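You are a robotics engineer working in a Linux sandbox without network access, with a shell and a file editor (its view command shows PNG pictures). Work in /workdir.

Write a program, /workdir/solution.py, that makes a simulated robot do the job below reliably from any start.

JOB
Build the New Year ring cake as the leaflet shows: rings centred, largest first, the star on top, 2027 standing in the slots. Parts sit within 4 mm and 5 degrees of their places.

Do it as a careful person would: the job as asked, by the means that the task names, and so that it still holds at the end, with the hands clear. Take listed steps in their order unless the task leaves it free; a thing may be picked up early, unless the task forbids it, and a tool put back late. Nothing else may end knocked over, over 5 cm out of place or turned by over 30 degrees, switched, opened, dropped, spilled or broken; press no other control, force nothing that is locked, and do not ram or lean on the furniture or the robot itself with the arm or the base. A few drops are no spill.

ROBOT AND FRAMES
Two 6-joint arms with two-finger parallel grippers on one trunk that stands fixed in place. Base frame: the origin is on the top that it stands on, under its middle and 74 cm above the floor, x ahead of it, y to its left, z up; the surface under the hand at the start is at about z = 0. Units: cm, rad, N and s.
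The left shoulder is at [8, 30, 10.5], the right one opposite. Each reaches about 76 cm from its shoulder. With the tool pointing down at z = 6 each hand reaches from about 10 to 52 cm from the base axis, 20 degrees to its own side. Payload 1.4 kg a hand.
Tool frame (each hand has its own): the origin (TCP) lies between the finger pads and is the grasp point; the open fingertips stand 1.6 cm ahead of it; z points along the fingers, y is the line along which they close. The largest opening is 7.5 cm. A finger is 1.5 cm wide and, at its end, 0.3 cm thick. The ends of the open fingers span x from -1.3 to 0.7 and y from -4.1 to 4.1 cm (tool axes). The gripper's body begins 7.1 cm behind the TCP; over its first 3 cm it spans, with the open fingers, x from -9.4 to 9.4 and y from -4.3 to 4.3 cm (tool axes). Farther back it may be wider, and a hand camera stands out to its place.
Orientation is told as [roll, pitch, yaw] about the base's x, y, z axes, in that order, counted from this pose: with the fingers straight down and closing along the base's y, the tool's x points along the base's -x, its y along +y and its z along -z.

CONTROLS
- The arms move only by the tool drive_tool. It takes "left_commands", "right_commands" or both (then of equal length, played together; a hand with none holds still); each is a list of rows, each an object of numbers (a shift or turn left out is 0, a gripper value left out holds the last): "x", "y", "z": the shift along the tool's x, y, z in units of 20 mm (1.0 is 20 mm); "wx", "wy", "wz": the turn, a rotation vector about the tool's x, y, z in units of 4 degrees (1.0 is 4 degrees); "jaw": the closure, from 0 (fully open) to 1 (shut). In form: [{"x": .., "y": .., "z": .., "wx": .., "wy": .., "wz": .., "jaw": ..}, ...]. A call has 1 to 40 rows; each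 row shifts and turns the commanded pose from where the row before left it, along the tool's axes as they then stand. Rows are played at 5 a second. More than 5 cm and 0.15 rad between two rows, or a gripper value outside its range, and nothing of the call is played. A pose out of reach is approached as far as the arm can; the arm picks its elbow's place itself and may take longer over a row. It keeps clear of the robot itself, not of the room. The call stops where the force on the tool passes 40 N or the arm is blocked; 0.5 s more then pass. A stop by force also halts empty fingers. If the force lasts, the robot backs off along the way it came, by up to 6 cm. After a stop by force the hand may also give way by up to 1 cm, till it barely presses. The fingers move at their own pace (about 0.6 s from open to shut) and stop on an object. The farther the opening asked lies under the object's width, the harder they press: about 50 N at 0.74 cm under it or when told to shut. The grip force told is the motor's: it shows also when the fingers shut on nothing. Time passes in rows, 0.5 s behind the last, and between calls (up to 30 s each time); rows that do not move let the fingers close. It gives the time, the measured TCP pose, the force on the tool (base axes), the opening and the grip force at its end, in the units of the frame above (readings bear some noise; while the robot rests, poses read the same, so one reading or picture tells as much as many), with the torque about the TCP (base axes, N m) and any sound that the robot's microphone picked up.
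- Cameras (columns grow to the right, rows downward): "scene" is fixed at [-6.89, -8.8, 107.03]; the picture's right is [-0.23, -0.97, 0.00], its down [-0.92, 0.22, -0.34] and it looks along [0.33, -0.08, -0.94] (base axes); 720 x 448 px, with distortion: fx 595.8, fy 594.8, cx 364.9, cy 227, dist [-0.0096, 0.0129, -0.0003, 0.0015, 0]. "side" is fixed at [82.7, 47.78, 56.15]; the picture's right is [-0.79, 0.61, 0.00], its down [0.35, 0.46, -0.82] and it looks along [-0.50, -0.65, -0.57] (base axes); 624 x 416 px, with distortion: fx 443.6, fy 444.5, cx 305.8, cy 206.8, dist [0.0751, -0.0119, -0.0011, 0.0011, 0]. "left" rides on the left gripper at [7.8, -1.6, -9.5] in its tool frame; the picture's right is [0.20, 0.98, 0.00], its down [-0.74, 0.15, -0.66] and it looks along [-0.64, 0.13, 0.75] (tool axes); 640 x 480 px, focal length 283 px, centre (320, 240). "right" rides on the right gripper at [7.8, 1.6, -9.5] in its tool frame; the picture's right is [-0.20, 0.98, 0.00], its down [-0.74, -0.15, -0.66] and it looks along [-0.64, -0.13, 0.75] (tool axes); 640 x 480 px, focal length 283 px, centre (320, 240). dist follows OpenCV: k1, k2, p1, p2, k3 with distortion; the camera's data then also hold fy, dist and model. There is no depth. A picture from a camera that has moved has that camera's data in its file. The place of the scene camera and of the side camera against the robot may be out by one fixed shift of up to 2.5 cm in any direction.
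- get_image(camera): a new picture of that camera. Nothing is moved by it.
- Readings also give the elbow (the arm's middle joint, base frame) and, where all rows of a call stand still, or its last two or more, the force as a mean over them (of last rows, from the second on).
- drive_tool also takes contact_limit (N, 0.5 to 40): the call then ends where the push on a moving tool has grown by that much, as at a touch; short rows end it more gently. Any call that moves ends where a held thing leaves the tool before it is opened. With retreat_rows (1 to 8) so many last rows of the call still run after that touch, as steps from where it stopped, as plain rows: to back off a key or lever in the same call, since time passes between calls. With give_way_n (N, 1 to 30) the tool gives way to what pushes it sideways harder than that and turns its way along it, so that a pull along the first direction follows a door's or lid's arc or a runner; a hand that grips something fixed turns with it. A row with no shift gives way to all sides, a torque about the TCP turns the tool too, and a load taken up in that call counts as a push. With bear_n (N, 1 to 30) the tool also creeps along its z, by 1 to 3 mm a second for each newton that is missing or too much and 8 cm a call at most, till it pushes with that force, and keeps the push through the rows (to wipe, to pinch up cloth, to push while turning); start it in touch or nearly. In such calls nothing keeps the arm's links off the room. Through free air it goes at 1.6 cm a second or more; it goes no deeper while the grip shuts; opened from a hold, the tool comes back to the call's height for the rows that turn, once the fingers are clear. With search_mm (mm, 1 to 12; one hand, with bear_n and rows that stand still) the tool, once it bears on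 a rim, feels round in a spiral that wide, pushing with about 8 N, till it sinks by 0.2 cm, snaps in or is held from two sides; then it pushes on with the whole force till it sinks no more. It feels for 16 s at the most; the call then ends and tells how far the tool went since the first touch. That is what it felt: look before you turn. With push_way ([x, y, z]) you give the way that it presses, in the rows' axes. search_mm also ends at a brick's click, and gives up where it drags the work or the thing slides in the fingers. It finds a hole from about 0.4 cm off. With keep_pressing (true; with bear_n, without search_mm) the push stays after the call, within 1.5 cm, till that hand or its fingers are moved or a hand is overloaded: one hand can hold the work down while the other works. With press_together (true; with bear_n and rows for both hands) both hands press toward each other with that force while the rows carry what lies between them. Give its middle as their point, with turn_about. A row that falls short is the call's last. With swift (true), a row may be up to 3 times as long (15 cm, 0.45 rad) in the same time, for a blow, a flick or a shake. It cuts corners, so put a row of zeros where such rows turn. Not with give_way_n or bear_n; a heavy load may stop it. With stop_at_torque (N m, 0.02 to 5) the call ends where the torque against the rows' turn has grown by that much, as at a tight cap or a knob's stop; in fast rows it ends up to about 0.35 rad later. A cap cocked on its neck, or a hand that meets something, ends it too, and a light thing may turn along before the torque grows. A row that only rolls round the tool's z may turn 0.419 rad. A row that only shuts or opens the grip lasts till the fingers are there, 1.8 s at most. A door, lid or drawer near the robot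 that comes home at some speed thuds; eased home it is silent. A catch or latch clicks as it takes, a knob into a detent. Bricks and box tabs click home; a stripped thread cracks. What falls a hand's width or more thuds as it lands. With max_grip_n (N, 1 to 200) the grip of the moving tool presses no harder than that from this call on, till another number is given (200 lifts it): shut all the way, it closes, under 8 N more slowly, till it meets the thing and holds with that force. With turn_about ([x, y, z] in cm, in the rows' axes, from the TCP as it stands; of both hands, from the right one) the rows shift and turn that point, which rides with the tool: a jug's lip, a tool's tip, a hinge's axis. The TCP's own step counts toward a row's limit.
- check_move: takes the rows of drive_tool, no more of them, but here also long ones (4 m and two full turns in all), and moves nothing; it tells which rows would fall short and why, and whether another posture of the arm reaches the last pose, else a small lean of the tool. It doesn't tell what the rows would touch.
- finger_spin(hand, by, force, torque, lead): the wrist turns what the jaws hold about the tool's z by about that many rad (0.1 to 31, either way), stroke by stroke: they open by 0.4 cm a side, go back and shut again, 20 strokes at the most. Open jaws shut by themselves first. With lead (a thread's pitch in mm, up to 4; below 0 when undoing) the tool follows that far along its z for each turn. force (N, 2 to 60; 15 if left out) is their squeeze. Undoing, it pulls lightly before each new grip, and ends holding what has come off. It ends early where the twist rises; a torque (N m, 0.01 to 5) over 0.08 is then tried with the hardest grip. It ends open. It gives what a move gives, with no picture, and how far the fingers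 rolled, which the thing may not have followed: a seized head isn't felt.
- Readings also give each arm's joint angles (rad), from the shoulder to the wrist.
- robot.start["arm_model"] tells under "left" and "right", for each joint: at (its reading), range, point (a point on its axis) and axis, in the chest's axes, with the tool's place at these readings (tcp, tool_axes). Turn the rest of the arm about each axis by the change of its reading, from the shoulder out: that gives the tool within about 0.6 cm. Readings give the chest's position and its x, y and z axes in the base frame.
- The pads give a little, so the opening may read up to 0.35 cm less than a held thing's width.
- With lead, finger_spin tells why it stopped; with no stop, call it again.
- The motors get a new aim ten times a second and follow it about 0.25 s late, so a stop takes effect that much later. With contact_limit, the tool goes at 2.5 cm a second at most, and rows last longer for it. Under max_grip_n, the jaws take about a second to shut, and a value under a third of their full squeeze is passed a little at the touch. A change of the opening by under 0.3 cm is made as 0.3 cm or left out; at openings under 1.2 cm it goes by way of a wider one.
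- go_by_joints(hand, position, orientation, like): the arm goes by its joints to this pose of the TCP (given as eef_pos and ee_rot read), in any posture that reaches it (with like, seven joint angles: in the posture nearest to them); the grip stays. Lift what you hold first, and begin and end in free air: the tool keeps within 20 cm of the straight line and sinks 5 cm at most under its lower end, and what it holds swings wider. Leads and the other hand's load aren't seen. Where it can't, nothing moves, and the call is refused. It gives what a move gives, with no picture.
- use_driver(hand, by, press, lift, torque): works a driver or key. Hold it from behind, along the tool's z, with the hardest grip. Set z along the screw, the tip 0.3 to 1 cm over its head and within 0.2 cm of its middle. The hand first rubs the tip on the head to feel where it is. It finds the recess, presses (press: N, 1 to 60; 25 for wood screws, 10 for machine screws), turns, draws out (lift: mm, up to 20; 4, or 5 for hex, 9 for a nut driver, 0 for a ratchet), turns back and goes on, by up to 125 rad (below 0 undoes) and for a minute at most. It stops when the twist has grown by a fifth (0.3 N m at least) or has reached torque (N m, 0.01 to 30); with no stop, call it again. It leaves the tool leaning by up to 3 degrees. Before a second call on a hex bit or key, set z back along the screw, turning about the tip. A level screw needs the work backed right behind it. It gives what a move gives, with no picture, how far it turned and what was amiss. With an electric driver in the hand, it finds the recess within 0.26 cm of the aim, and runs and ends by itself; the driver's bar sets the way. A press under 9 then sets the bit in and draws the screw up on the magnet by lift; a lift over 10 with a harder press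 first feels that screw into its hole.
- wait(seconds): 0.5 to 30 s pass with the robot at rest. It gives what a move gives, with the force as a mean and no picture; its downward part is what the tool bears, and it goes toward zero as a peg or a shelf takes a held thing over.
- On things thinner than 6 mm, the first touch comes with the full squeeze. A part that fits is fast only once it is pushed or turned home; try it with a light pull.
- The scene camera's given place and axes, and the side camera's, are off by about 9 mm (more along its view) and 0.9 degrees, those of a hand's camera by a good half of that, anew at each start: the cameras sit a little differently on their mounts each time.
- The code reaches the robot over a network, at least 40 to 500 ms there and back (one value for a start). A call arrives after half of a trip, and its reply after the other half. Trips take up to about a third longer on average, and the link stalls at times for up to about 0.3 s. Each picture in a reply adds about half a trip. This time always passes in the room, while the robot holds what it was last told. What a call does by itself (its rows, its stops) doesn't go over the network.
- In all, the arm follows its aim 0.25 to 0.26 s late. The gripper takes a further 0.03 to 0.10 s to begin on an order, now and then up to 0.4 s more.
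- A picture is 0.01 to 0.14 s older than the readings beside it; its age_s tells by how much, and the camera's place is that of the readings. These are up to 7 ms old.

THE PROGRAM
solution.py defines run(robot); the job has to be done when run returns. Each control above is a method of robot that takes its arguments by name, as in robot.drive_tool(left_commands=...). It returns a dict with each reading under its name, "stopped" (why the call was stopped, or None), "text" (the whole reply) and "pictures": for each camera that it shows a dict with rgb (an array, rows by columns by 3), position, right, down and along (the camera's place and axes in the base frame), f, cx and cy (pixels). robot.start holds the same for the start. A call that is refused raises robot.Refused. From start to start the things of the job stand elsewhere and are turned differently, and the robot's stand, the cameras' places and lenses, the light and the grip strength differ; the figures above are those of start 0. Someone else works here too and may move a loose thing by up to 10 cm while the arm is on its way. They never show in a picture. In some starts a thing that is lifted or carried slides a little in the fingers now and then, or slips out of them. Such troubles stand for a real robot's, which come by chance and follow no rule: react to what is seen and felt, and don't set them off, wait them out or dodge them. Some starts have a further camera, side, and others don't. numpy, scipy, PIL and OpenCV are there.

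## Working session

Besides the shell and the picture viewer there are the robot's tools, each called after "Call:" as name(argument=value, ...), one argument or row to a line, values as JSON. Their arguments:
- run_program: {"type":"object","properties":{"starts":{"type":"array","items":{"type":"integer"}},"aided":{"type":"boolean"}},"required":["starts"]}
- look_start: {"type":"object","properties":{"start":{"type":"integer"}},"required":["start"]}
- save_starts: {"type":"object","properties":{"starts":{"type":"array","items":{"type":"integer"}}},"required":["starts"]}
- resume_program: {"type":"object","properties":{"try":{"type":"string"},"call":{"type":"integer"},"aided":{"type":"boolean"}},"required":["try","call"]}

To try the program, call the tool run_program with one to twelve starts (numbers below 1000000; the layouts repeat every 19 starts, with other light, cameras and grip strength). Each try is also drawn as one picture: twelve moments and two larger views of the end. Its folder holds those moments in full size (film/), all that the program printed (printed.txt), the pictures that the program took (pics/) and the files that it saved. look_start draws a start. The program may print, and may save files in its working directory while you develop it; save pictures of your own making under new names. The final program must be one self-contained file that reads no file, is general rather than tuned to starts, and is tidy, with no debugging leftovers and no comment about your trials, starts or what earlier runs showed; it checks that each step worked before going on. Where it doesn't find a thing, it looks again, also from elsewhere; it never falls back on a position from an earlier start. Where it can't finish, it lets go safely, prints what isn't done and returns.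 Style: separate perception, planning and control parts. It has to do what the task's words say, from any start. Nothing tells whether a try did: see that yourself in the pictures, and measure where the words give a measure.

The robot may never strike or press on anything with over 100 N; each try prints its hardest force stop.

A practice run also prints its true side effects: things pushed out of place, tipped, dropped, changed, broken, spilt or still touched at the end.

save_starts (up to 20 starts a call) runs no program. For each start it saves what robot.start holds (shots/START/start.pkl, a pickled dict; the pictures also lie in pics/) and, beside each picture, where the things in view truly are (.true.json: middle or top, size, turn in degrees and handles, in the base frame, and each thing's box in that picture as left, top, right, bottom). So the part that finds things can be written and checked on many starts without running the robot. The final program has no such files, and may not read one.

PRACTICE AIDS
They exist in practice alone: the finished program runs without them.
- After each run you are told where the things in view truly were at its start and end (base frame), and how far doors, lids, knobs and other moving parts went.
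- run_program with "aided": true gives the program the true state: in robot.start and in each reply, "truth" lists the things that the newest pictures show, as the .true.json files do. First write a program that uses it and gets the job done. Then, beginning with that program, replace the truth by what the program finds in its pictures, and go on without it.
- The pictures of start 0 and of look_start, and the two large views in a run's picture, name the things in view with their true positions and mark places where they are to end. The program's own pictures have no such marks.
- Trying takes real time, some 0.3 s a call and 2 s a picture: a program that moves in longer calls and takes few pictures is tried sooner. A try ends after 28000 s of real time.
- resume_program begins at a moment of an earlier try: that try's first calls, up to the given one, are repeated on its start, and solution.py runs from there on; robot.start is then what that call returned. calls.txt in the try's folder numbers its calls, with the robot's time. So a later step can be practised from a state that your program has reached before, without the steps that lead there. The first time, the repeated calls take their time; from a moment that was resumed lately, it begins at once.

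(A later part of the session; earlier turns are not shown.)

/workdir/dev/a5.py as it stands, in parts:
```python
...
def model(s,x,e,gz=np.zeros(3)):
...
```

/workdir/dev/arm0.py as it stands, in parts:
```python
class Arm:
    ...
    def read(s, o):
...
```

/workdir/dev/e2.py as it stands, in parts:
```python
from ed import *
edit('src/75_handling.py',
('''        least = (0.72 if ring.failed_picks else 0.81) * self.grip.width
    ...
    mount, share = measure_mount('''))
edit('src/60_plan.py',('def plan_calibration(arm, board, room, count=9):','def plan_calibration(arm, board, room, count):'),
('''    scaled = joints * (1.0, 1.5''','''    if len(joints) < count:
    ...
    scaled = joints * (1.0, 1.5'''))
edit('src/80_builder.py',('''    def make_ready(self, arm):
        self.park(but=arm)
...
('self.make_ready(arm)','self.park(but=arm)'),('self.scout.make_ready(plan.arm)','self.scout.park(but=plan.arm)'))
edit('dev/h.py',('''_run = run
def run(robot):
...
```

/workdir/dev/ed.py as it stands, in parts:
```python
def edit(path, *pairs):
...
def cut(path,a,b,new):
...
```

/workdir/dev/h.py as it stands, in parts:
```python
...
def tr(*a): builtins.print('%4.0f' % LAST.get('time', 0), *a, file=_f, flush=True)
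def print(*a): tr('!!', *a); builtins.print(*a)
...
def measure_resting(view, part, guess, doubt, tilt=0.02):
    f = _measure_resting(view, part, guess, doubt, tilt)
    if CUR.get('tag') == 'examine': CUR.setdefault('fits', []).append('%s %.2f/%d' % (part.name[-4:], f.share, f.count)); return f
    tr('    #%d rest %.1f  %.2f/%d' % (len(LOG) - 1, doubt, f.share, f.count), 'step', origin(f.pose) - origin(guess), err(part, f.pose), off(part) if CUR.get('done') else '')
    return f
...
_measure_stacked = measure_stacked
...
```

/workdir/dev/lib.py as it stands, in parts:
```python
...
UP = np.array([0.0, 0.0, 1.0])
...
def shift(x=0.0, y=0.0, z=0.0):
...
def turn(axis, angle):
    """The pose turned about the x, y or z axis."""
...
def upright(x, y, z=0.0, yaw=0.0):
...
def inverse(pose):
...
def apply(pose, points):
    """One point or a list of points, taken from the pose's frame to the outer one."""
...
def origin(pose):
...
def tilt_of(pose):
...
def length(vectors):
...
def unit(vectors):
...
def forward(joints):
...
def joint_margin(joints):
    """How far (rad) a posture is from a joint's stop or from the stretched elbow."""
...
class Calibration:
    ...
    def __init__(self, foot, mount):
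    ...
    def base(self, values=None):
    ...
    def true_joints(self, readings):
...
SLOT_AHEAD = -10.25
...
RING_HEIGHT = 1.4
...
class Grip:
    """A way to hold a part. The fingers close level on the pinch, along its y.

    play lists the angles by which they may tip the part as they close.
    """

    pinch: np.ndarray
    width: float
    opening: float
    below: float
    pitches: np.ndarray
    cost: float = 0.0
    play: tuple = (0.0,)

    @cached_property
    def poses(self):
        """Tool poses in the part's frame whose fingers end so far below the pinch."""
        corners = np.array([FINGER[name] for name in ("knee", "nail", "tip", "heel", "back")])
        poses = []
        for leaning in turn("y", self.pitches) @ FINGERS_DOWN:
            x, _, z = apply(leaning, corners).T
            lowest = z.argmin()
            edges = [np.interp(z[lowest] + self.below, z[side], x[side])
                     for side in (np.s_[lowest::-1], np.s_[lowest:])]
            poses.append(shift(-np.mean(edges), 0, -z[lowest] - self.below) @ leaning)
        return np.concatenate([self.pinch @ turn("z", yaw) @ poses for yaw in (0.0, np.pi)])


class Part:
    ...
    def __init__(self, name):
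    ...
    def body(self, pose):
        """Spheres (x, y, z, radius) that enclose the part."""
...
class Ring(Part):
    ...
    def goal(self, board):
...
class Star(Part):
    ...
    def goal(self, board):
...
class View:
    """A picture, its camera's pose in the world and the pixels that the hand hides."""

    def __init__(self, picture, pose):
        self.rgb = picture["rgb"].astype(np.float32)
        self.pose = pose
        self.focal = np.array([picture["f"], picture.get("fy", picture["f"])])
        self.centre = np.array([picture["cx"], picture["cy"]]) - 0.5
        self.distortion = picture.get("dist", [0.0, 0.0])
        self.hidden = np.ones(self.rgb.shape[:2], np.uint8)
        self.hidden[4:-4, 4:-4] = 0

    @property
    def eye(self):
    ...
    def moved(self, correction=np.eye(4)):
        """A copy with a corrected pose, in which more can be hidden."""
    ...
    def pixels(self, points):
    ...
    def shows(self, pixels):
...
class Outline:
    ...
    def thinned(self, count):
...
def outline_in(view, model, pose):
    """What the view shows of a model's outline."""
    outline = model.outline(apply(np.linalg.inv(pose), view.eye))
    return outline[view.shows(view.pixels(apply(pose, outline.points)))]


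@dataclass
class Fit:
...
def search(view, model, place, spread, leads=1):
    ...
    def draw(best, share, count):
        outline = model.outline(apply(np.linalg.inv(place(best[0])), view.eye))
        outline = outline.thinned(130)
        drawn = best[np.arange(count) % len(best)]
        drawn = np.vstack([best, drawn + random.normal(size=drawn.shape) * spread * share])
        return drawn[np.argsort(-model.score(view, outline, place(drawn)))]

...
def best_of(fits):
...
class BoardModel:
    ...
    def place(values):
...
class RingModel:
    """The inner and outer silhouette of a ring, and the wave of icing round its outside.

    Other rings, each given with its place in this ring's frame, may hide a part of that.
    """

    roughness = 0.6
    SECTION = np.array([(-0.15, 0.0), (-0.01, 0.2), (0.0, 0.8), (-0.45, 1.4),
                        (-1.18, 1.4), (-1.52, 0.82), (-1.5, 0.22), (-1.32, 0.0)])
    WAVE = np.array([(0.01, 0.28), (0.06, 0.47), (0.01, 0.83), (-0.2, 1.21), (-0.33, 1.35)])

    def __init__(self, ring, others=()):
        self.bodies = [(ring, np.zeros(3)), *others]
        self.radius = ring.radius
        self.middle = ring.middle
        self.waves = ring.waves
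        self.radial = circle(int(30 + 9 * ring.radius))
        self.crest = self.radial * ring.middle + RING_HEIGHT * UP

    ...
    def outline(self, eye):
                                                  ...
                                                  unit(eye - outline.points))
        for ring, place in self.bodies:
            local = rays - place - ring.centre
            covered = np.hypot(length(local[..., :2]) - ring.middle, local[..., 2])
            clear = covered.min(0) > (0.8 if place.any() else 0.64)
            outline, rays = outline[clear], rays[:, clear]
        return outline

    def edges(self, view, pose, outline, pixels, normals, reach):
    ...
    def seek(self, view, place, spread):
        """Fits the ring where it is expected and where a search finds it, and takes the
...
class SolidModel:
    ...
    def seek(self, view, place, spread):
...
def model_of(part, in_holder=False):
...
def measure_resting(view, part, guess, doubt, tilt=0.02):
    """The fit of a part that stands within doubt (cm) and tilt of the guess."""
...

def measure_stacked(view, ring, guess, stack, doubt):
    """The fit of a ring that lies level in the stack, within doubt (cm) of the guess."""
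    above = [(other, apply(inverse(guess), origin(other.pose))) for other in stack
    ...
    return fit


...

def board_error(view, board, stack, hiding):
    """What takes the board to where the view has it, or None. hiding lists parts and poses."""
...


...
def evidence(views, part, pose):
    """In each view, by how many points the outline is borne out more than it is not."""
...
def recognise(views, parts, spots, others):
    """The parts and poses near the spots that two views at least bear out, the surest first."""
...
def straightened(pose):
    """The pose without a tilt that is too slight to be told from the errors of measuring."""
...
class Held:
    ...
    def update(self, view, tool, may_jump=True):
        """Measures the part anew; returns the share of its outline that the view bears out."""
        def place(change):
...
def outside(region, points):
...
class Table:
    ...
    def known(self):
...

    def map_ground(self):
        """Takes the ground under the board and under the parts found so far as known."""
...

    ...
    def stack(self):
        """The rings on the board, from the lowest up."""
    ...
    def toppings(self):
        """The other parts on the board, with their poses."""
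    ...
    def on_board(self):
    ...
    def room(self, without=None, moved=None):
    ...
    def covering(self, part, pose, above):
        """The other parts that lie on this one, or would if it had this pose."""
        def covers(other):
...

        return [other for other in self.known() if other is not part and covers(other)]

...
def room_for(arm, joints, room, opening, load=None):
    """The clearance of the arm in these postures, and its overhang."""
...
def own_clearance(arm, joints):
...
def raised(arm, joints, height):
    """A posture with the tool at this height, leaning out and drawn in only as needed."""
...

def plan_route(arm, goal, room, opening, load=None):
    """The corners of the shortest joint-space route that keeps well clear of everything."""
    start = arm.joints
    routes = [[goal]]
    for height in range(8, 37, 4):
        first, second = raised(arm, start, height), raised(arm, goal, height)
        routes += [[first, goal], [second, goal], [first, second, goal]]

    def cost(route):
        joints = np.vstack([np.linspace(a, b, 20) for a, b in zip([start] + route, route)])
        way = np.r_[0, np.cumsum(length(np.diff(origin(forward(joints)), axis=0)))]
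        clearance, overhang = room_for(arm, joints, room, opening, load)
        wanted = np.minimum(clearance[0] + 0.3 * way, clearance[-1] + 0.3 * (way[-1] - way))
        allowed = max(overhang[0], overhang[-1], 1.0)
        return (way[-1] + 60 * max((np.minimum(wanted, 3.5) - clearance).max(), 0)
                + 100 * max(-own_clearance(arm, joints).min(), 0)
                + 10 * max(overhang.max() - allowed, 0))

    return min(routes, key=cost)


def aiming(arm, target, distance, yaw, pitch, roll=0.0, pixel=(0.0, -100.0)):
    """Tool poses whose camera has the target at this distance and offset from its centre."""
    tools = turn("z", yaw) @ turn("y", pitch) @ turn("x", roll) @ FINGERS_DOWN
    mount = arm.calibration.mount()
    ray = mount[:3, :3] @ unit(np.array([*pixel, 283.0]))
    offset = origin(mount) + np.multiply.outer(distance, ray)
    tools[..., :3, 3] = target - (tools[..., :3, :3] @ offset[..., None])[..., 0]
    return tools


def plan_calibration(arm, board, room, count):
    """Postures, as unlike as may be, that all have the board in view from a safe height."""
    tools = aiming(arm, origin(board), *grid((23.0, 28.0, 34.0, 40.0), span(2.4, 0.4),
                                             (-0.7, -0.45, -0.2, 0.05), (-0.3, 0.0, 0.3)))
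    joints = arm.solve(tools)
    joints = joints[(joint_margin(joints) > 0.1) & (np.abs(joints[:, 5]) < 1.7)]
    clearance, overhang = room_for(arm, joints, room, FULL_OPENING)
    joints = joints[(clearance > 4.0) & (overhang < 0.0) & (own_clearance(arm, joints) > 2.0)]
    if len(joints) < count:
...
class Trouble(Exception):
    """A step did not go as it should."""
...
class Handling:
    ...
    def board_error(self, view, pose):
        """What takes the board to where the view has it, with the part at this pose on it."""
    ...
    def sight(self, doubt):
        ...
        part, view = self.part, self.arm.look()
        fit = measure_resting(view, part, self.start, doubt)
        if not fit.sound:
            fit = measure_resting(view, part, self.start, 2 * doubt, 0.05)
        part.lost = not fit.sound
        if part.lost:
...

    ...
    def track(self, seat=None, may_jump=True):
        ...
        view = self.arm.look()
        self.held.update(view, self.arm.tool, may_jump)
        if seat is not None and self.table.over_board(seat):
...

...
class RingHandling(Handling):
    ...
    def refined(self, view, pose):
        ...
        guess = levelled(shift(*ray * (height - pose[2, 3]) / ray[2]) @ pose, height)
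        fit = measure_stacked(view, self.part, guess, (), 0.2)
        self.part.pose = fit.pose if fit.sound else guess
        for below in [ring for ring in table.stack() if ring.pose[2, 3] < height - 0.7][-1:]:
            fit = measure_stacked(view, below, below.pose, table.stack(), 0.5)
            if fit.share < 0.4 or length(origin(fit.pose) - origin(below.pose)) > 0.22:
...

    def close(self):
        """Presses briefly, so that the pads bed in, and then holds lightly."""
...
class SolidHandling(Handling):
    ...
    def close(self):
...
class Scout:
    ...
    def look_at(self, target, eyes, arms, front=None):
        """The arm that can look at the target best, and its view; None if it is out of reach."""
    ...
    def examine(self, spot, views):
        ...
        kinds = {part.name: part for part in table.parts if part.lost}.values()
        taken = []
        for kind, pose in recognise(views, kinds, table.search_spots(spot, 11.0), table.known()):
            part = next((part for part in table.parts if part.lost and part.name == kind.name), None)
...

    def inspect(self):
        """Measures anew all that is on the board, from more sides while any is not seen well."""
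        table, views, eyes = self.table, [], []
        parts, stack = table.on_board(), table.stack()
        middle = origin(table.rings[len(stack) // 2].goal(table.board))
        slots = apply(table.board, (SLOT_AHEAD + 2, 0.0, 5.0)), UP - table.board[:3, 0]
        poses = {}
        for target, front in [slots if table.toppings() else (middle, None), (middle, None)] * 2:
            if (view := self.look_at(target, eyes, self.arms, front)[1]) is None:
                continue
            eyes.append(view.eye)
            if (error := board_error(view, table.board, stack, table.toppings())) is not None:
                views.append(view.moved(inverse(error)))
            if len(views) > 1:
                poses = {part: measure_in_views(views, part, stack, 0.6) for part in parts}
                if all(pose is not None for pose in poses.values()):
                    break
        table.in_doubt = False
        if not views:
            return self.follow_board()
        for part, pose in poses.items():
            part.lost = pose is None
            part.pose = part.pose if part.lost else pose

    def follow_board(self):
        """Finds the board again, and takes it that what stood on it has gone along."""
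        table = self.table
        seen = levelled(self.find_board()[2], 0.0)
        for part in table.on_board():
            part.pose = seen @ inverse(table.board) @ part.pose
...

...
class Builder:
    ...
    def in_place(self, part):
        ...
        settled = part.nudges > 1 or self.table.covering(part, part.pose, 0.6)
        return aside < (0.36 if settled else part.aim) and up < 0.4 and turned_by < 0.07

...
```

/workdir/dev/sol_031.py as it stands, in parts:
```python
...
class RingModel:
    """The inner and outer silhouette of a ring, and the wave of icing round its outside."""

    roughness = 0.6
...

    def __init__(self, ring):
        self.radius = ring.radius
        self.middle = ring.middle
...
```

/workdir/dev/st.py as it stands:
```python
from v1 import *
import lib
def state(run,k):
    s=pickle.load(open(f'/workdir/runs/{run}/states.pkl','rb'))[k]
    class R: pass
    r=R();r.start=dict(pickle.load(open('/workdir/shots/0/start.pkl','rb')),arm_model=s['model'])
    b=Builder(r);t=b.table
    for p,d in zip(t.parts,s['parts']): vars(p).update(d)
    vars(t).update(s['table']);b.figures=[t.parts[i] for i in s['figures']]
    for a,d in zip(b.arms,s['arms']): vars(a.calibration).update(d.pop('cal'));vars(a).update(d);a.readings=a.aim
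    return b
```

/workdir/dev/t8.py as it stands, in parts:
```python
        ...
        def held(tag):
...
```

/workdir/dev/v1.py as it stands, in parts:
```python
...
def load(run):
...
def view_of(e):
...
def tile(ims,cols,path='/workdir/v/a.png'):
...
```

```bash
cd /workdir; cat > dev/tr.sh <<'E'
#!/bin/bash
# tr.sh RUN FROM TO [pattern to leave out]
awk -v a=${2:-0} -v b=${3:-9999} '$1>=a && $1<=b' /workdir/runs/$1*/trace.txt | grep -vE "${4:-rest 0.6|-- state}" | tr -s ' ' | cut -c1-165
E
chmod +x dev/tr.sh; dev/tr.sh 043 0 9999 'rest|-- state|held|seat|lowered|judged|look_at' | head -90
```

```text
 643 a figure 0 right cost 2.2 width 0.8 pitch 0.3 [ 15.63 -34.18 0.48] -> [ 25.87 -23.01 1.2 ]
 671 DROPPED in row 10/13 at [ 25.83 -22.27 9.69] ([28.7, -25.2, 2.7], -107.0, 82)
 676 !! Trouble: let fall
 708 inspected #7 16.0:0.20 14.8:0.06 13.6:0.09 12.4:0.03 11.2:0.07 10.0:0.12 8.8:0.11 7.6:0.03 6.4:LOST 5.2:LOST star:0.28 0:LOST
 731 #9 recognise star:78 star:66 star:77 star:78 star:66 star:77 star:118 star:125 star:101 star:119 star:129 ring:-65 ring:-115 ring:-67 ring:-88 ring:-89 ring:-10
 731 found a figure 0 [ 25.8 -23.91 1.85] Y-25 err [ 0.24 -0.01 -0.46] T82/82
 751 #10 recognise ring:-140 ring:-70 ring:-61 ring:-99 ring:-129 ring:-105
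 774 #13 recognise ring:-190 ring:-221 ring:-158 ring:-161
 784 #14 recognise ring:-216 ring:-172 ring:-190 ring:-239 ring:-245 ring:-187 ring:-182 ring:-152 ring:-174
 812 #17 recognise
 821 #18 recognise
 838 ** MOVED almond ring5.2 [39.1, -26.1, 14.5] -45.0 -> [39.7, -25.7, 14.5] -54.0 tilt 0
 838 ** MOVED chocolate star topper [39.2, -26.1, 17.6] -90.0 -> [39.7, -25.6, 17.6] -110.0 tilt 0
 847 ** MOVED almond ring6.4 [39.0, -26.0, 13.1] -105.0 -> [38.0, -27.7, 13.1] -107.0 tilt 0
 847 ** MOVED almond ring5.2 [39.7, -25.7, 14.5] -54.0 -> [38.4, -28.2, 14.5] -53.0 tilt 0
 847 ** MOVED chocolate star topper [39.7, -25.6, 17.6] -110.0 -> [38.4, -28.1, 17.6] -108.0 tilt 0
 850 #21 recognise ring:-262 ring:-217 ring:-205 ring:-202 ring:-197
 865 #22 recognise ring:-253
 910 #25 recognise ring:-72 ring:-41 ring:-70
 924 #26 recognise ring:-101 ring:-66 ring:-90
 924 !! Trouble: the 6.4 cm ring is nowhere to be seen
 940 inspected #28 16.0:0.21 14.8:0.06 13.6:0.11 12.4:0.04 11.2:0.07 10.0:0.15 8.8:0.05 7.6:0.10 6.4:LOST 5.2:LOST star:2.23 0:4.07
 956 #30 recognise star:48 star:48 0:94 0:79 0:91 0:19 ring:-342 ring:-295 ring:-249
 966 #31 recognise ring:-383 ring:-322 ring:-284
 993 #34 recognise ring:-349 ring:-294 ring:-223 ring:-248
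1006 #35 recognise ring:-373 ring:-252 ring:-280 ring:-553 ring:-335 ring:-388
1033 #38 recognise ring:-322 ring:-753
1048 #39 recognise ring:-779 ring:-818
1070 #42 recognise ring:-322 ring:-296
1080 #43 recognise ring:-646 ring:-457
1122 #46 recognise ring:-98 ring:-100 ring:-91 ring:-59 ring:-19 ring:-115 ring:-145
1135 #47 recognise
1135 !! Giving up: the 6.4 cm ring is nowhere to be seen
1152 !! Not in place: the 6.4 cm ring, the 5.2 cm ring, the star, a figure 2, a figure 0, a figure 2, a figure 7.
1153 END the 16.0 cm ring OFF [-0.1 0.1] z0.0 T0 Y-69
1153 END the 14.8 cm ring OFF [0.1 0. ] z0.0 T0 Y39
1153 END the 13.6 cm ring OFF [0. 0.1] z0.0 T0 Y-20
1153 END the 12.4 cm ring OFF [0. 0.] z0.0 T0 Y61
1153 END the 11.2 cm ring OFF [0.1 0. ] z0.0 T0 Y92
1153 END the 10.0 cm ring OFF [ 0.2 -0.1] z0.0 T0 Y-45
1153 END the 8.8 cm ring OFF [0.2 0.1] z0.0 T0 Y-33
1153 END the 7.6 cm ring OFF [0.1 0. ] z0.0 T0 Y46
1153 END the 6.4 cm ring OFF [-1. -1.7] z0.0 T0 Y-17
1153 END the 5.2 cm ring OFF [-0.6 -2.2] z0.0 T0 Y37
1153 END the star OFF [-0.6 -2.1] z-0.1 T0 Y-18
1153 END a figure 2 OFF [-10.35 -4.32] z-0.4 T0 Y3
1153 END a figure 0 OFF [ 2.45 -1.71] z0.6 T82 Y-17
1153 END a figure 2 OFF [-10.05 -0.29] z-0.4 T0 Y3
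1153 END a figure 7 OFF [-10.55 16.62] z-0.4 T0 Y3
1153 cpu 164
```

```bash
cd /workdir; dev/tr.sh 043 643 850 'recognise|-- state|rest 0.6' | head -50; cd dev; python3 v1.py 043_start110 4 5 6 7 19 20
```

```text
 643 a figure 0 right cost 2.2 width 0.8 pitch 0.3 [ 15.63 -34.18 0.48] -> [ 25.87 -23.01 1.2 ]
 656 #0 rest 1.5 0.95/136 step [ 0.25 -0.05 0.02] err [-0.13 0. -0.3 ] T0/0 
 658 #1 rest 0.4 0.84/69 step [-0.04 -0.03 -0.01] err [-0.16 -0.04 -0.31] T0/0 
 661 lowered to -0.01 [-1.8 -0.9 1.9]
 663 #2 held 0.82 0.80/15 [-0.24 0. 0.08 0.01 -0.02 -0.01 1. ] err [-0.23 -0.06 -0.29] T1/1 
 665 #3 held 0.73 0.80/15 [-0.24 0. 0.08 0.01 -0.02 -0.01 1. ] err [-0.21 -0. -0.35] T1/0 
 671 DROPPED in row 10/13 at [ 25.83 -22.27 9.69] ([28.7, -25.2, 2.7], -107.0, 82)
 676 !! Trouble: let fall
 676 look_at [ 27.84 -25.54 5. ] 0
 681 look_at [ 38.59 -25.65 8.2 ] 1
 687 look_at [ 27.84 -25.54 5. ] 2
 698 look_at [ 38.59 -25.65 8.2 ] 3
 708 inspected #7 16.0:0.20 14.8:0.06 13.6:0.09 12.4:0.03 11.2:0.07 10.0:0.12 8.8:0.11 7.6:0.03 6.4:LOST 5.2:LOST star:0.28 0:LOST
 708 look_at [ 38.57 -25.62 12.4 ] 0
 724 look_at [ 38.57 -25.62 12.4 ] 1
 731 found a figure 0 [ 25.8 -23.91 1.85] Y-25 err [ 0.24 -0.01 -0.46] T82/82
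 731 look_at [ 38.57 -25.62 12.4 ] 2
 762 look_at [ 44. -30.4 0.4] 0
 768 look_at [ 44. -30.4 0.4] 1
 774 look_at [ 44. -30.4 0.4] 2
 799 look_at [ 46.8 -18.4 0.4] 0
 807 look_at [ 46.8 -18.4 0.4] 1
 812 look_at [ 46.8 -18.4 0.4] 2
 830 look_at [ 46.8 -25.2 0.4] 0
 838 ** MOVED almond ring5.2 [39.1, -26.1, 14.5] -45.0 -> [39.7, -25.7, 14.5] -54.0 tilt 0
 838 ** MOVED chocolate star topper [39.2, -26.1, 17.6] -90.0 -> [39.7, -25.6, 17.6] -110.0 tilt 0
 838 look_at [ 46.8 -25.2 0.4] 1
 847 ** MOVED almond ring6.4 [39.0, -26.0, 13.1] -105.0 -> [38.0, -27.7, 13.1] -107.0 tilt 0
 847 ** MOVED almond ring5.2 [39.7, -25.7, 14.5] -54.0 -> [38.4, -28.2, 14.5] -53.0 tilt 0
 847 ** MOVED chocolate star topper [39.7, -25.6, 17.6] -110.0 -> [38.4, -28.1, 17.6] -108.0 tilt 0
 850 look_at [ 46.8 -25.2 0.4] 2
```

View /workdir/v/a.png

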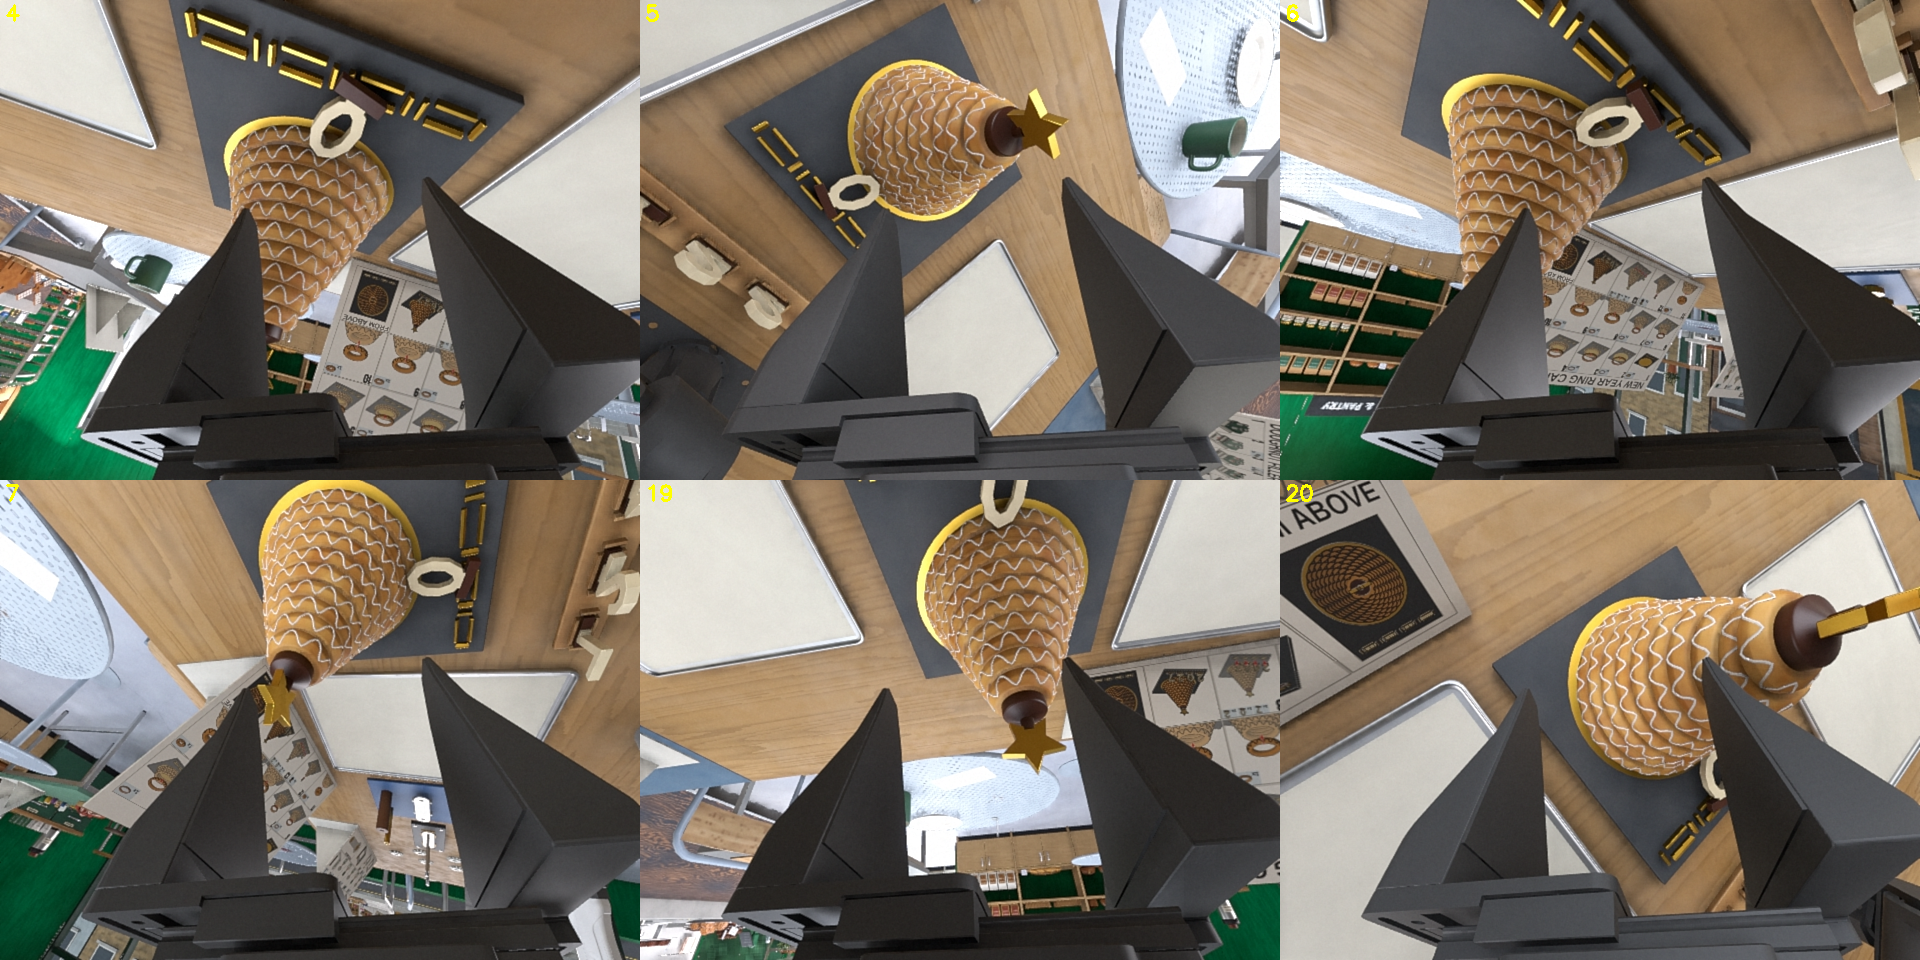

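```bash
cd /workdir; awk '$2>=815 && $2<=852' runs/043_start110/calls.txt; cd dev; cat > m5.py <<'E'
from st import *
L=load('043_start110');b=state('043_start110',2);t=b.table;a=b.arms[0];room=t.room()
for i in range(14,22): print(i,L[i]['tag'],L[i].get('side'),L[i].get('time'),L[i].get('q'),origin(L[i].get('tool',np.eye(4))))
for i,j in ((17,18),(18,19),(19,20)):
    a.readings=L[i]['q'];goal=a.calibration.true_joints(L[j]['q']);route=plan_route(a,goal,room,7.5)
    J=np.vstack([np.linspace(x,y,20) for x,y in zip([a.joints]+route,route)]);c,o=room_for(a,J,room,7.5)
    print(i,j,len(route),c.min(),c[0],c[-1],origin(a.calibration.base()@forward(J[c.argmin()])),c.argmin())
E
python3 m5.py
```

```text
427 820.6 s drive_tool
428 820.7 s get_image
429 830.5 s drive_tool
430 830.5 s get_image
431 838.1 s drive_tool
432 838.1 s get_image
433 847.1 s drive_tool
434 850.5 s drive_tool
435 850.5 s get_image
14 look_at right 784.5 [-0.36  0.27  1.61  1.28  1.01 -1.95] [ 40.52 -37.18  10.47]
15 scene None None None [0. 0. 0.]
16 look_at right 807.4 [ 0.67  0.77  1.19  1.3   2.23 -0.34] [ 43.28 -13.6    7.08]
17 look_at right 812.2 [ 0.71  0.67  1.42  1.37  2.26 -1.99] [ 43.88 -13.55   7.04]
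18 look_at right 820.6 [ 0.57  0.26  1.49  1.27  1.93 -1.18] [ 40.25 -17.86  16.56]
19 step right 830.5 [ 0.01 -0.04  1.49  1.51  1.55  0.09] [ 29.89 -28.67  21.48]
20 look_at right 838.1 [ 0.71  0.44  1.53  1.39  2.36 -1.95] [ 42.24 -15.88  14.25]
21 look_at right 850.5 [-0.45  0.44  1.42  1.37  0.89  2.03] [ 45.45 -34.18  15.41]
17 18 2 3.588615525358887 3.588615525358887 4.176737125729279 [ 43.88 -13.55   7.04] 0
18 19 3 4.090097780686393 4.176737125729279 4.800545053658615 [ 38.31 -21.82  23.82] 24
19 20 2 -0.29183412938418773 4.800545053658615 4.410145206488831 [ 40.93 -21.81  17.63] 35
```

```bash
cd /workdir/dev; cat > m6.py <<'E'
from st import *
L=load('043_start110');b=state('043_start110',1);t=b.table;stack=t.stack();ims=[]
for i in (4,5,6,7):
    v=view_of(L[i]);e=board_error(v,t.board,stack,t.toppings());print(i,None if e is None else origin(e@t.board)-origin(t.board),origin(v.pose))
    if e is not None: v=v.moved(inverse(e))
    im=None;o=[]
    for r in stack:
        f=measure_stacked(v,r,r.pose,stack,.6);o.append('%.2f/%d%s'%(f.share,f.count,f.values[:2].round(1)))
        if r.level>6:
            above=[(other, apply(inverse(r.pose), origin(other.pose))) for other in stack if other.pose[2,3]>r.pose[2,3]+.7]
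            im=draw(v,RingModel(r,above),f.pose@shift(z=-.1)@turn('z',f.values[3]),im,4)
    print(*o);c=(v.pixels(origin(stack[8].pose)[None])[0]*4).astype(int);ims.append(im[c[1]-250:c[1]+250,c[0]-300:c[0]+300])
tile(ims,2)
E
python3 m6.py | tr -s ' '
```

```text
4 [-0.04 0.09 -0.05] [ 14.56 -25.31 18.59]
0.70/100[0.1 0. ] 0.62/81[0. 0.] 0.72/86[0.1 0.2] 0.73/85[0.1 0.1] 0.67/70[-0. -0.] 0.67/51[0.1 0. ] 0.64/45[0. 0.] 0.69/43[-0. 0.1] 0.58/32[ 0.1 -0.4] 0.78/39[-0. 0.]
5 [ 0.04 -0.03 0.01] [ 26.48 -20.36 33.02]
0.74/87[0.1 0. ] 0.67/77[ 0. -0.1] 0.63/69[0.1 0.1] 0.70/73[0.2 0.1] 0.74/70[-0.2 -0.1] 0.65/62[-0. 0.] 0.62/56[-0.2 0. ] 0.67/59[-0.2 0. ] 0.59/48[0. 0.] 0.49/65[0.1 0. ]
6 [-0.02 0.03 -0.05] [ 15.05 -33.31 16.76]
0.66/96[0.1 0.1] 0.62/85[0. 0.1] 0.74/92[0. 0.2] 0.59/73[0.1 0.2] 0.66/81[-0. 0.] 0.70/68[ 0.1 -0. ] 0.77/50[ 0.1 -0. ] 0.75/36[0. 0.] 0.94/17[0.2 0.1] 0.00/0[0. 0.]
7 [-0.01 -0.09 -0.05] [ 28.02 -38.62 30.55]
0.67/83[0.1 0.1] 0.63/72[ 0. -0.] 0.60/66[0. 0.2] 0.66/67[0.1 0.1] 0.65/62[-0.2 -0.1] 0.73/64[-0. 0.1] 0.74/62[-0.1 0.1] 0.70/54[-0.1 0.1] 0.54/44[0.1 0.1] 0.46/61[-0. -0.2]
```

View /workdir/v/a.png

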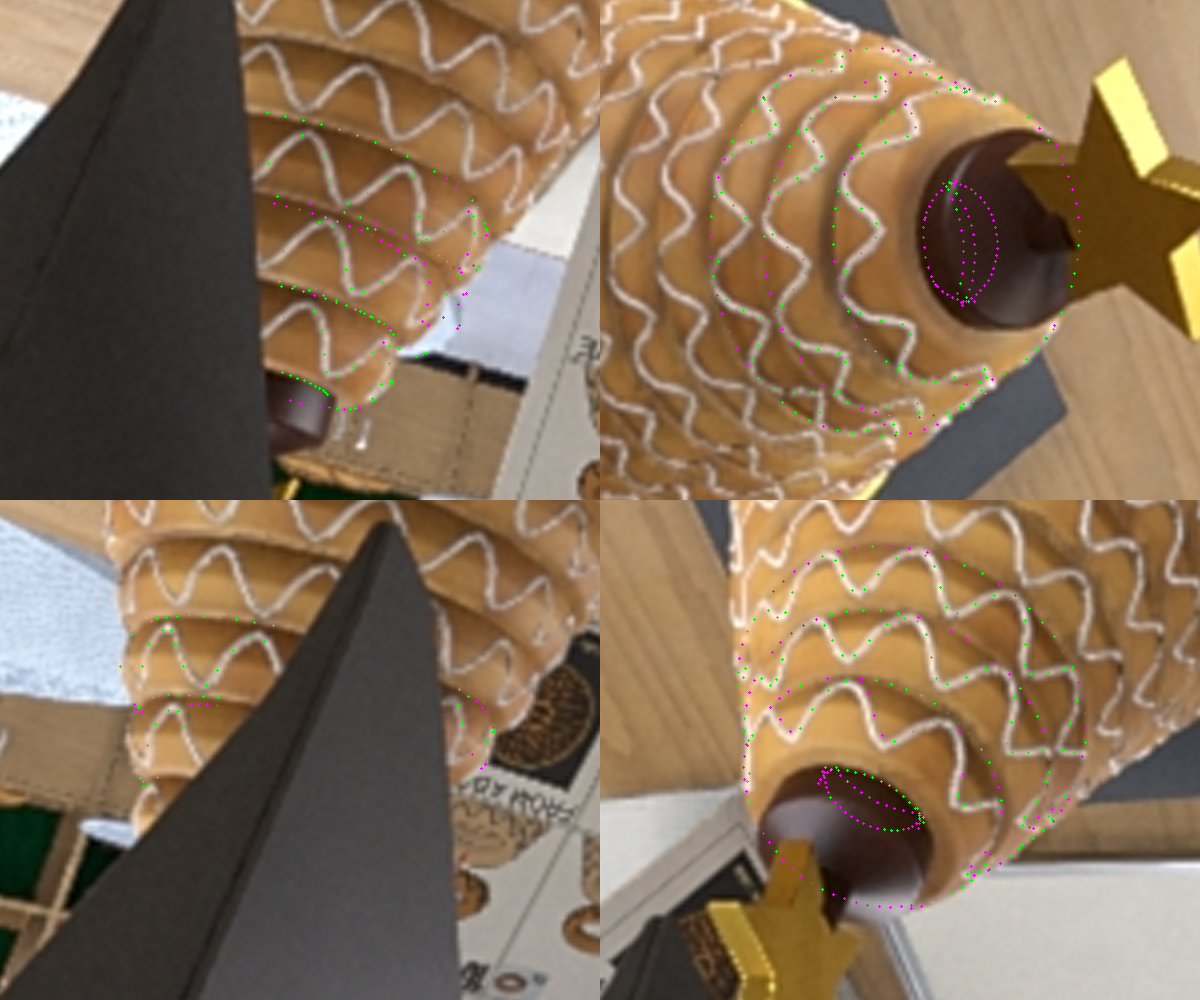

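```bash
cd /workdir; cp dev/lib.py dev/lib_043.py; cat > /tmp/e1.py <<'E'
import sys; sys.path.insert(0,'/workdir/dev')
from ed import *
edit('src/40_view.py',
('''    """A picture, its camera's pose in the world and the pixels that the hand hides."""
''','''    """A picture, its camera's pose in the world, the pixels that the hand hides, and spheres
    (x, y, z, radius) that stand for other things that may be in the way."""
'''),
("""        self.hidden[4:-4, 4:-4] = 0
""","""        self.hidden[4:-4, 4:-4] = 0
        self.blockers = np.zeros((0, 4))
"""),
("""    @cached_property
    def colour(self):""","""    def among(self, parts):
        \"\"\"A copy in which these parts hide what lies behind them.\"\"\"
        view = copy.copy(self)
        view.blockers = np.vstack([self.blockers] + [part.body(part.pose) for part in parts])
        return view

    def unblocked(self, points):
        rays, centres = points - self.eye, self.blockers[:, :3] - self.eye
        depths = unit(rays) @ centres.T
        pierced = length(centres) ** 2 - depths ** 2 < self.blockers[:, 3] ** 2
        return ~(pierced & (depths < length(rays)[:, None] - 0.5)).any(1)

    @cached_property
    def colour(self):"""),
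("""    outline = model.outline(apply(np.linalg.inv(pose), view.eye))
    return outline[view.shows(view.pixels(apply(pose, outline.points)))]
""","""    outline = model.outline(apply(np.linalg.inv(pose), view.eye))
    points = apply(pose, outline.points)
    return outline[view.shows(view.pixels(points)) & view.unblocked(points)]
"""),
("""        outline = model.outline(apply(np.linalg.inv(place(best[0])), view.eye))
        outline = outline.thinned(130)
""","""        outline = model.outline(apply(np.linalg.inv(place(best[0])), view.eye))
        outline = outline[view.unblocked(apply(place(best[0]), outline.points))].thinned(130)
"""))
edit('src/44_ring.py',
('''    """The inner and outer silhouette of a ring, and the wave of icing round its outside.

    Other rings, each given with its place in this ring's frame, may hide a part of that.
    """
''','''    """The inner and outer silhouette of a ring, and the wave of icing round its outside."""
'''),
("""    def __init__(self, ring, others=()):
        self.bodies = [(ring, np.zeros(3)), *others]
""","""    def __init__(self, ring):
"""),
("""        for ring, place in self.bodies:
            local = rays - place - ring.centre
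            covered = np.hypot(length(local[..., :2]) - ring.middle, local[..., 2])
            clear = covered.min(0) > (0.8 if place.any() else 0.64)
            outline, rays = outline[clear], rays[:, clear]
        return outline
""","""        from_core = np.hypot(length(rays[..., :2]) - self.middle, rays[..., 2] - RING_HEIGHT / 2)
        return outline[from_core.min(0) > 0.64]
"""))
cut('src/48_parts_seen.py','def measure_stacked(','def board_error','''def measure_stacked(view, ring, guess, doubt):
    """The fit of a ring that lies level in the stack, within doubt (cm) of the guess."""
    start = guess @ shift(z=-0.1)
    fit = model_of(ring).seek(view, lambda values: start @ upright(*np.moveaxis(values, -1, 0)),
                              np.array([doubt, doubt, 0.04, 1.0]))
    fit.pose = guess @ shift(*fit.values[:2])
    return fit


def measure_in_views(views, part, doubt):
    """The mean pose of a part on the board, from the views that show it well; or None."""
    if isinstance(part, Ring) and tilt_of(part.pose) < 0.06:
        fits = [measure_stacked(view, part, part.pose, doubt) for view in views]
    else:
        fits = [measure_resting(view, part, part.pose, doubt) for view in views]
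        leaning = [measure_resting(view, part, part.pose, doubt, 0.15) for view in views]
        merits = [evidence(views, part, fit.pose).sum() if fit.sound else -np.inf
                  for fit in fits + leaning]
        if max(merits[len(fits):]) > 1.2 * max(0, *merits[:len(fits)]) + 10:
            return straightened((fits + leaning)[np.argmax(merits)].pose)
    fits = [fit for fit in fits if fit.sound]
    if not fits:
        return None
    best = best_of(fits).pose
    agreeing = [origin(fit.pose) for fit in fits if length(origin(fit.pose) - origin(best)) < 0.5]
    return straightened(shift(*np.mean(agreeing, 0) - origin(best)) @ best)


''')
edit('src/75_handling.py',
("measure_stacked(view, self.part, guess, (), 0.2)","measure_stacked(view, self.part, guess, 0.2)"),
("measure_stacked(view, below, below.pose, table.stack(), 0.5)","measure_stacked(view.among([self.part]), below, below.pose, 0.5)"),
("""        fit = measure_resting(view, part, self.start, doubt)
        if not fit.sound:
            fit = measure_resting(view, part, self.start, 2 * doubt, 0.05)
""","""        among = view.among(self.table.others(part))
        fit = measure_resting(among, part, self.start, doubt)
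        if not fit.sound:
            fit = measure_resting(among, part, self.start, 2 * doubt, 0.05)
"""),
("""        self.held.update(view, self.arm.tool, may_jump)""","""        self.held.update(view.among(self.table.others(self.part)), self.arm.tool, may_jump)"""))
edit('src/60_plan.py',
("""    def map_ground(self):""","""    def others(self, part):
        return [other for other in self.known() if other is not part]

    def map_ground(self):"""),
("[other for other in self.known() if other is not part and covers(other)]","list(filter(covers, self.others(part)))"))
cut('src/60_plan.py','def plan_route(','def aiming','''def plan_route(arm, goal, room, opening, load=None):
    """The corners of a short joint-space route that keeps well clear of everything.

    Routes over the top are tried first; the best is varied at random while it is too close.
    """
    def rate(vias):
        corners = np.insert(vias, (0, 2), (start, goal), axis=1)
        joints = np.concatenate(np.linspace(corners[:, :-1], corners[:, 1:], 16).T.swapaxes(0, 1),
                                -1).transpose(1, 2, 0)
        steps = length(np.diff(origin(forward(joints)), axis=1, prepend=0.0))
        way = np.cumsum(steps, 1) - steps[:, :1]
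        clearance, overhang = room_for(arm, joints, room, opening, load)
        wanted = np.minimum(clearance[:, :1] + 0.3 * way,
                            clearance[:, -1:] + 0.3 * (way[:, -1:] - way))
        lack = (np.minimum(wanted, 3.5) - clearance).max(1)
        allowed = max(overhang[0, 0], overhang[0, -1], 1.0)
        return lack, (way[:, -1] + 5 * length(np.diff(corners, axis=1)).sum(1) + 60 * lack
                      + 100 * np.maximum(-own_clearance(arm, joints).min(1), 0)
                      + 1000 * np.maximum(0.04 - joint_margin(vias).min(1), 0)
                      + 10 * np.maximum(overhang.max(1) - allowed, 0))

    start, random = arm.joints, np.random.default_rng(0)
    vias = [np.linspace(start, goal, 4)[1:3]]
    for height in range(8, 37, 4):
        first, second = raised(arm, start, height), raised(arm, goal, height)
        vias += [(first, (first + goal) / 2), ((start + second) / 2, second), (first, second)]
    vias = np.array(vias)
    for spread in (0.4, 0.3, 0.2, 0.2, 0.1, 0.0):
        lack, cost = rate(vias)
        best = vias[np.argsort(cost)[:4]]
        if lack[cost.argmin()] < 0.8:
            break
        vias = np.concatenate([best, np.repeat(best, 25, 0) + random.normal(0, spread, (100, 2, 6))])
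    if lack[cost.argmin()] > 2.5:
        raise Trouble(f"there is no way through for the {arm.side} arm")
    return [*best[0], goal]


''')
cut('src/80_builder.py','    def inspect(self):','    def follow_board','''    def inspect(self):
        """Measures anew all that is on the board, from more sides while any is not seen well."""
        table, views, eyes = self.table, [], []
        parts, stack = table.on_board(), table.stack()
        middle, top = (origin(table.rings[level].goal(table.board))
                       for level in (len(stack) // 2, len(stack) * 4 // 5))
        slots = apply(table.board, (SLOT_AHEAD + 2, 0.0, 5.0)), UP - table.board[:3, 0]
        poses = {}
        for target, front in [slots if table.toppings() else (middle, None), (top, None)] * 2:
            if (view := self.look_at(target, eyes, self.arms, front)[1]) is None:
                continue
            eyes.append(view.eye)
            if (error := board_error(view, table.board, stack, table.toppings())) is not None:
                views.append(view.moved(inverse(error)))
            if len(views) > 1:
                poses = {part: measure_in_views([view.among(table.others(part)) for view in views],
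                                                part, 0.6) for part in parts}
                if all(pose is not None for pose in poses.values()):
                    break
        table.in_doubt = False
        if not views:
            return self.follow_board()
        for part, pose in poses.items():
            bears_load = any(poses.get(other) is not None and tilt_of(poses[other]) < 0.06
                             for other in table.covering(part, part.pose, 0.6))
            part.lost = pose is None and not bears_load
            part.pose = part.pose if pose is None else pose

''')
edit('src/80_builder.py',("(0.36 if settled","(0.42 if settled"),
("""        taken = []
        for kind, pose in recognise(views,""","""        views, taken = [view.among(table.known()) for view in views], []
        for kind, pose in recognise(views,"""))
edit('dev/h.py',("def measure_stacked(view, ring, guess, stack, doubt):\n    f = _measure_stacked(view, ring, guess, stack, doubt)","def measure_stacked(view, ring, guess, doubt):\n    f = _measure_stacked(view, ring, guess, doubt)"),
("    if CUR.get('tag') == 'examine':","    if CUR.get('tag') in ('examine', 'inspect'):"))
s=open('/workdir/src/60_plan.py').read()
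s=s.replace("""        joints = np.concatenate(np.linspace(corners[:, :-1], corners[:, 1:], 16).T.swapaxes(0, 1),
                                -1).transpose(1, 2, 0)
""","""        joints = np.linspace(corners[:, :-1], corners[:, 1:], 16, axis=2).reshape(len(vias), -1, 6)
""")
open('/workdir/src/60_plan.py','w').write(s)
E
python3 /tmp/e1.py; dev/build.sh dev/h.py; cd dev; cat > m6.py <<'E'
from st import *
import time
L=load('043_start110');b=state('043_start110',1);t=b.table;stack=t.stack()
for i in (4,5,6,7):
    v=view_of(L[i]);e=board_error(v,t.board,stack,t.toppings());v=v.moved(inverse(e));t0=time.time()
    print(*['%.2f/%d%s'%(f.share,f.count,f.values[:2].round(1)) for r in stack for f in [measure_stacked(v.among(t.others(r)),r,r.pose,.6)]],'%.1fs'%(time.time()-t0))
b=state('043_start110',2);t=b.table;a=b.arms[0];room=t.room()
Q=[e['q'] for e in L if e.get('side')=='right' and e['tag']!='track'];rng=np.random.default_rng(0);res=[]
for i,j in [(None,None)]+[rng.integers(len(Q),size=2) for _ in range(40)]:
    a.readings,g=(L[19]['q'],L[20]['q']) if i is None else (Q[i],Q[j]);goal=a.calibration.true_joints(g);t0=time.time()
    try: route=plan_route(a,goal,room,7.5)
    except Trouble as x: res.append('NONE');continue
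    J=np.vstack([np.linspace(x,y,40) for x,y in zip([a.joints]+route,route)]);c,o=room_for(a,J,room,7.5)
    res.append('%.1f(%.1f %.1fs)'%(c.min(),min(c[0],c[-1]),time.time()-t0))
print(*res)
E
python3 m6.py | tr -s ' '
```

```text
0.64/99[0.1 0. ] 0.58/84[0. 0.] 0.64/90[0.1 0.2] 0.67/86[0.1 0.1] 0.60/67[ 0.1 -0.1] 0.62/53[0.1 0. ] 0.61/47[ 0. -0.] 0.63/46[-0. 0.1] 0.60/34[ 0.1 -0.4] 0.87/40[-0.1 0. ] 2.0s
0.75/86[0.1 0. ] 0.69/81[ 0. -0.1] 0.62/68[0.1 0.1] 0.70/74[0.2 0.1] 0.73/72[-0.2 -0.1] 0.73/69[-0. 0.] 0.63/52[-0.2 0. ] 0.72/56[-0.2 0. ] 0.66/46[0. 0.] 0.67/51[0.1 0. ] 1.8s
0.63/102[0.1 0.1] 0.59/86[0. 0.1] 0.64/93[0. 0.2] 0.60/78[0.1 0.2] 0.61/83[-0. 0.] 0.61/69[ 0.1 -0. ] 0.69/53[ 0.1 -0. ] 0.77/36[0. 0.] 0.94/17[0.2 0.1] 0.62/5[ 0.1 -0.2] 1.8s
0.67/82[0.1 0.1] 0.62/72[ 0. -0.] 0.68/75[0.1 0.2] 0.64/67[0.1 0.1] 0.62/59[-0.2 -0. ] 0.72/65[-0. 0.1] 0.74/62[-0.1 0.1] 0.63/50[-0.1 0.1] 0.55/47[0.1 0.1] 0.63/62[ 0. -0.1] 1.8s
4.4(4.4 0.6s) 3.5(3.5 0.1s) 4.2(4.2 0.1s) 2.9(2.9 0.1s) 4.7(4.7 0.1s) 4.4(4.4 0.1s) 3.5(3.5 0.1s) 3.6(3.6 0.1s) 3.9(4.0 0.1s) 2.9(3.6 0.1s) 5.0(5.0 0.1s) 4.0(4.1 0.3s) 3.8(3.8 0.1s) 3.5(3.5 0.1s) 2.9(2.9 0.1s) 4.2(4.2 0.1s) 4.6(4.6 0.1s) 3.5(3.5 0.1s) 3.6(3.6 0.1s) 3.5(4.1 0.1s) 4.4(4.4 0.1s) 2.9(2.9 0.8s) 4.7(4.7 0.1s) 3.8(3.8 0.1s) 2.9(3.6 0.1s) 3.6(3.6 0.1s) 4.2(4.2 0.1s) 4.4(4.4 0.1s) 4.4(4.4 0.1s) 3.9(3.9 0.1s) 3.8(3.8 0.1s) 3.9(3.9 0.1s) 4.4(4.4 0.1s) 4.2(4.2 0.1s) 4.4(4.4 0.1s) 3.6(3.6 0.1s) 4.0(4.1 0.1s) 4.4(4.4 0.1s) 4.2(4.2 0.1s) 5.0(5.0 0.1s) 3.4(3.6 0.1s)
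```

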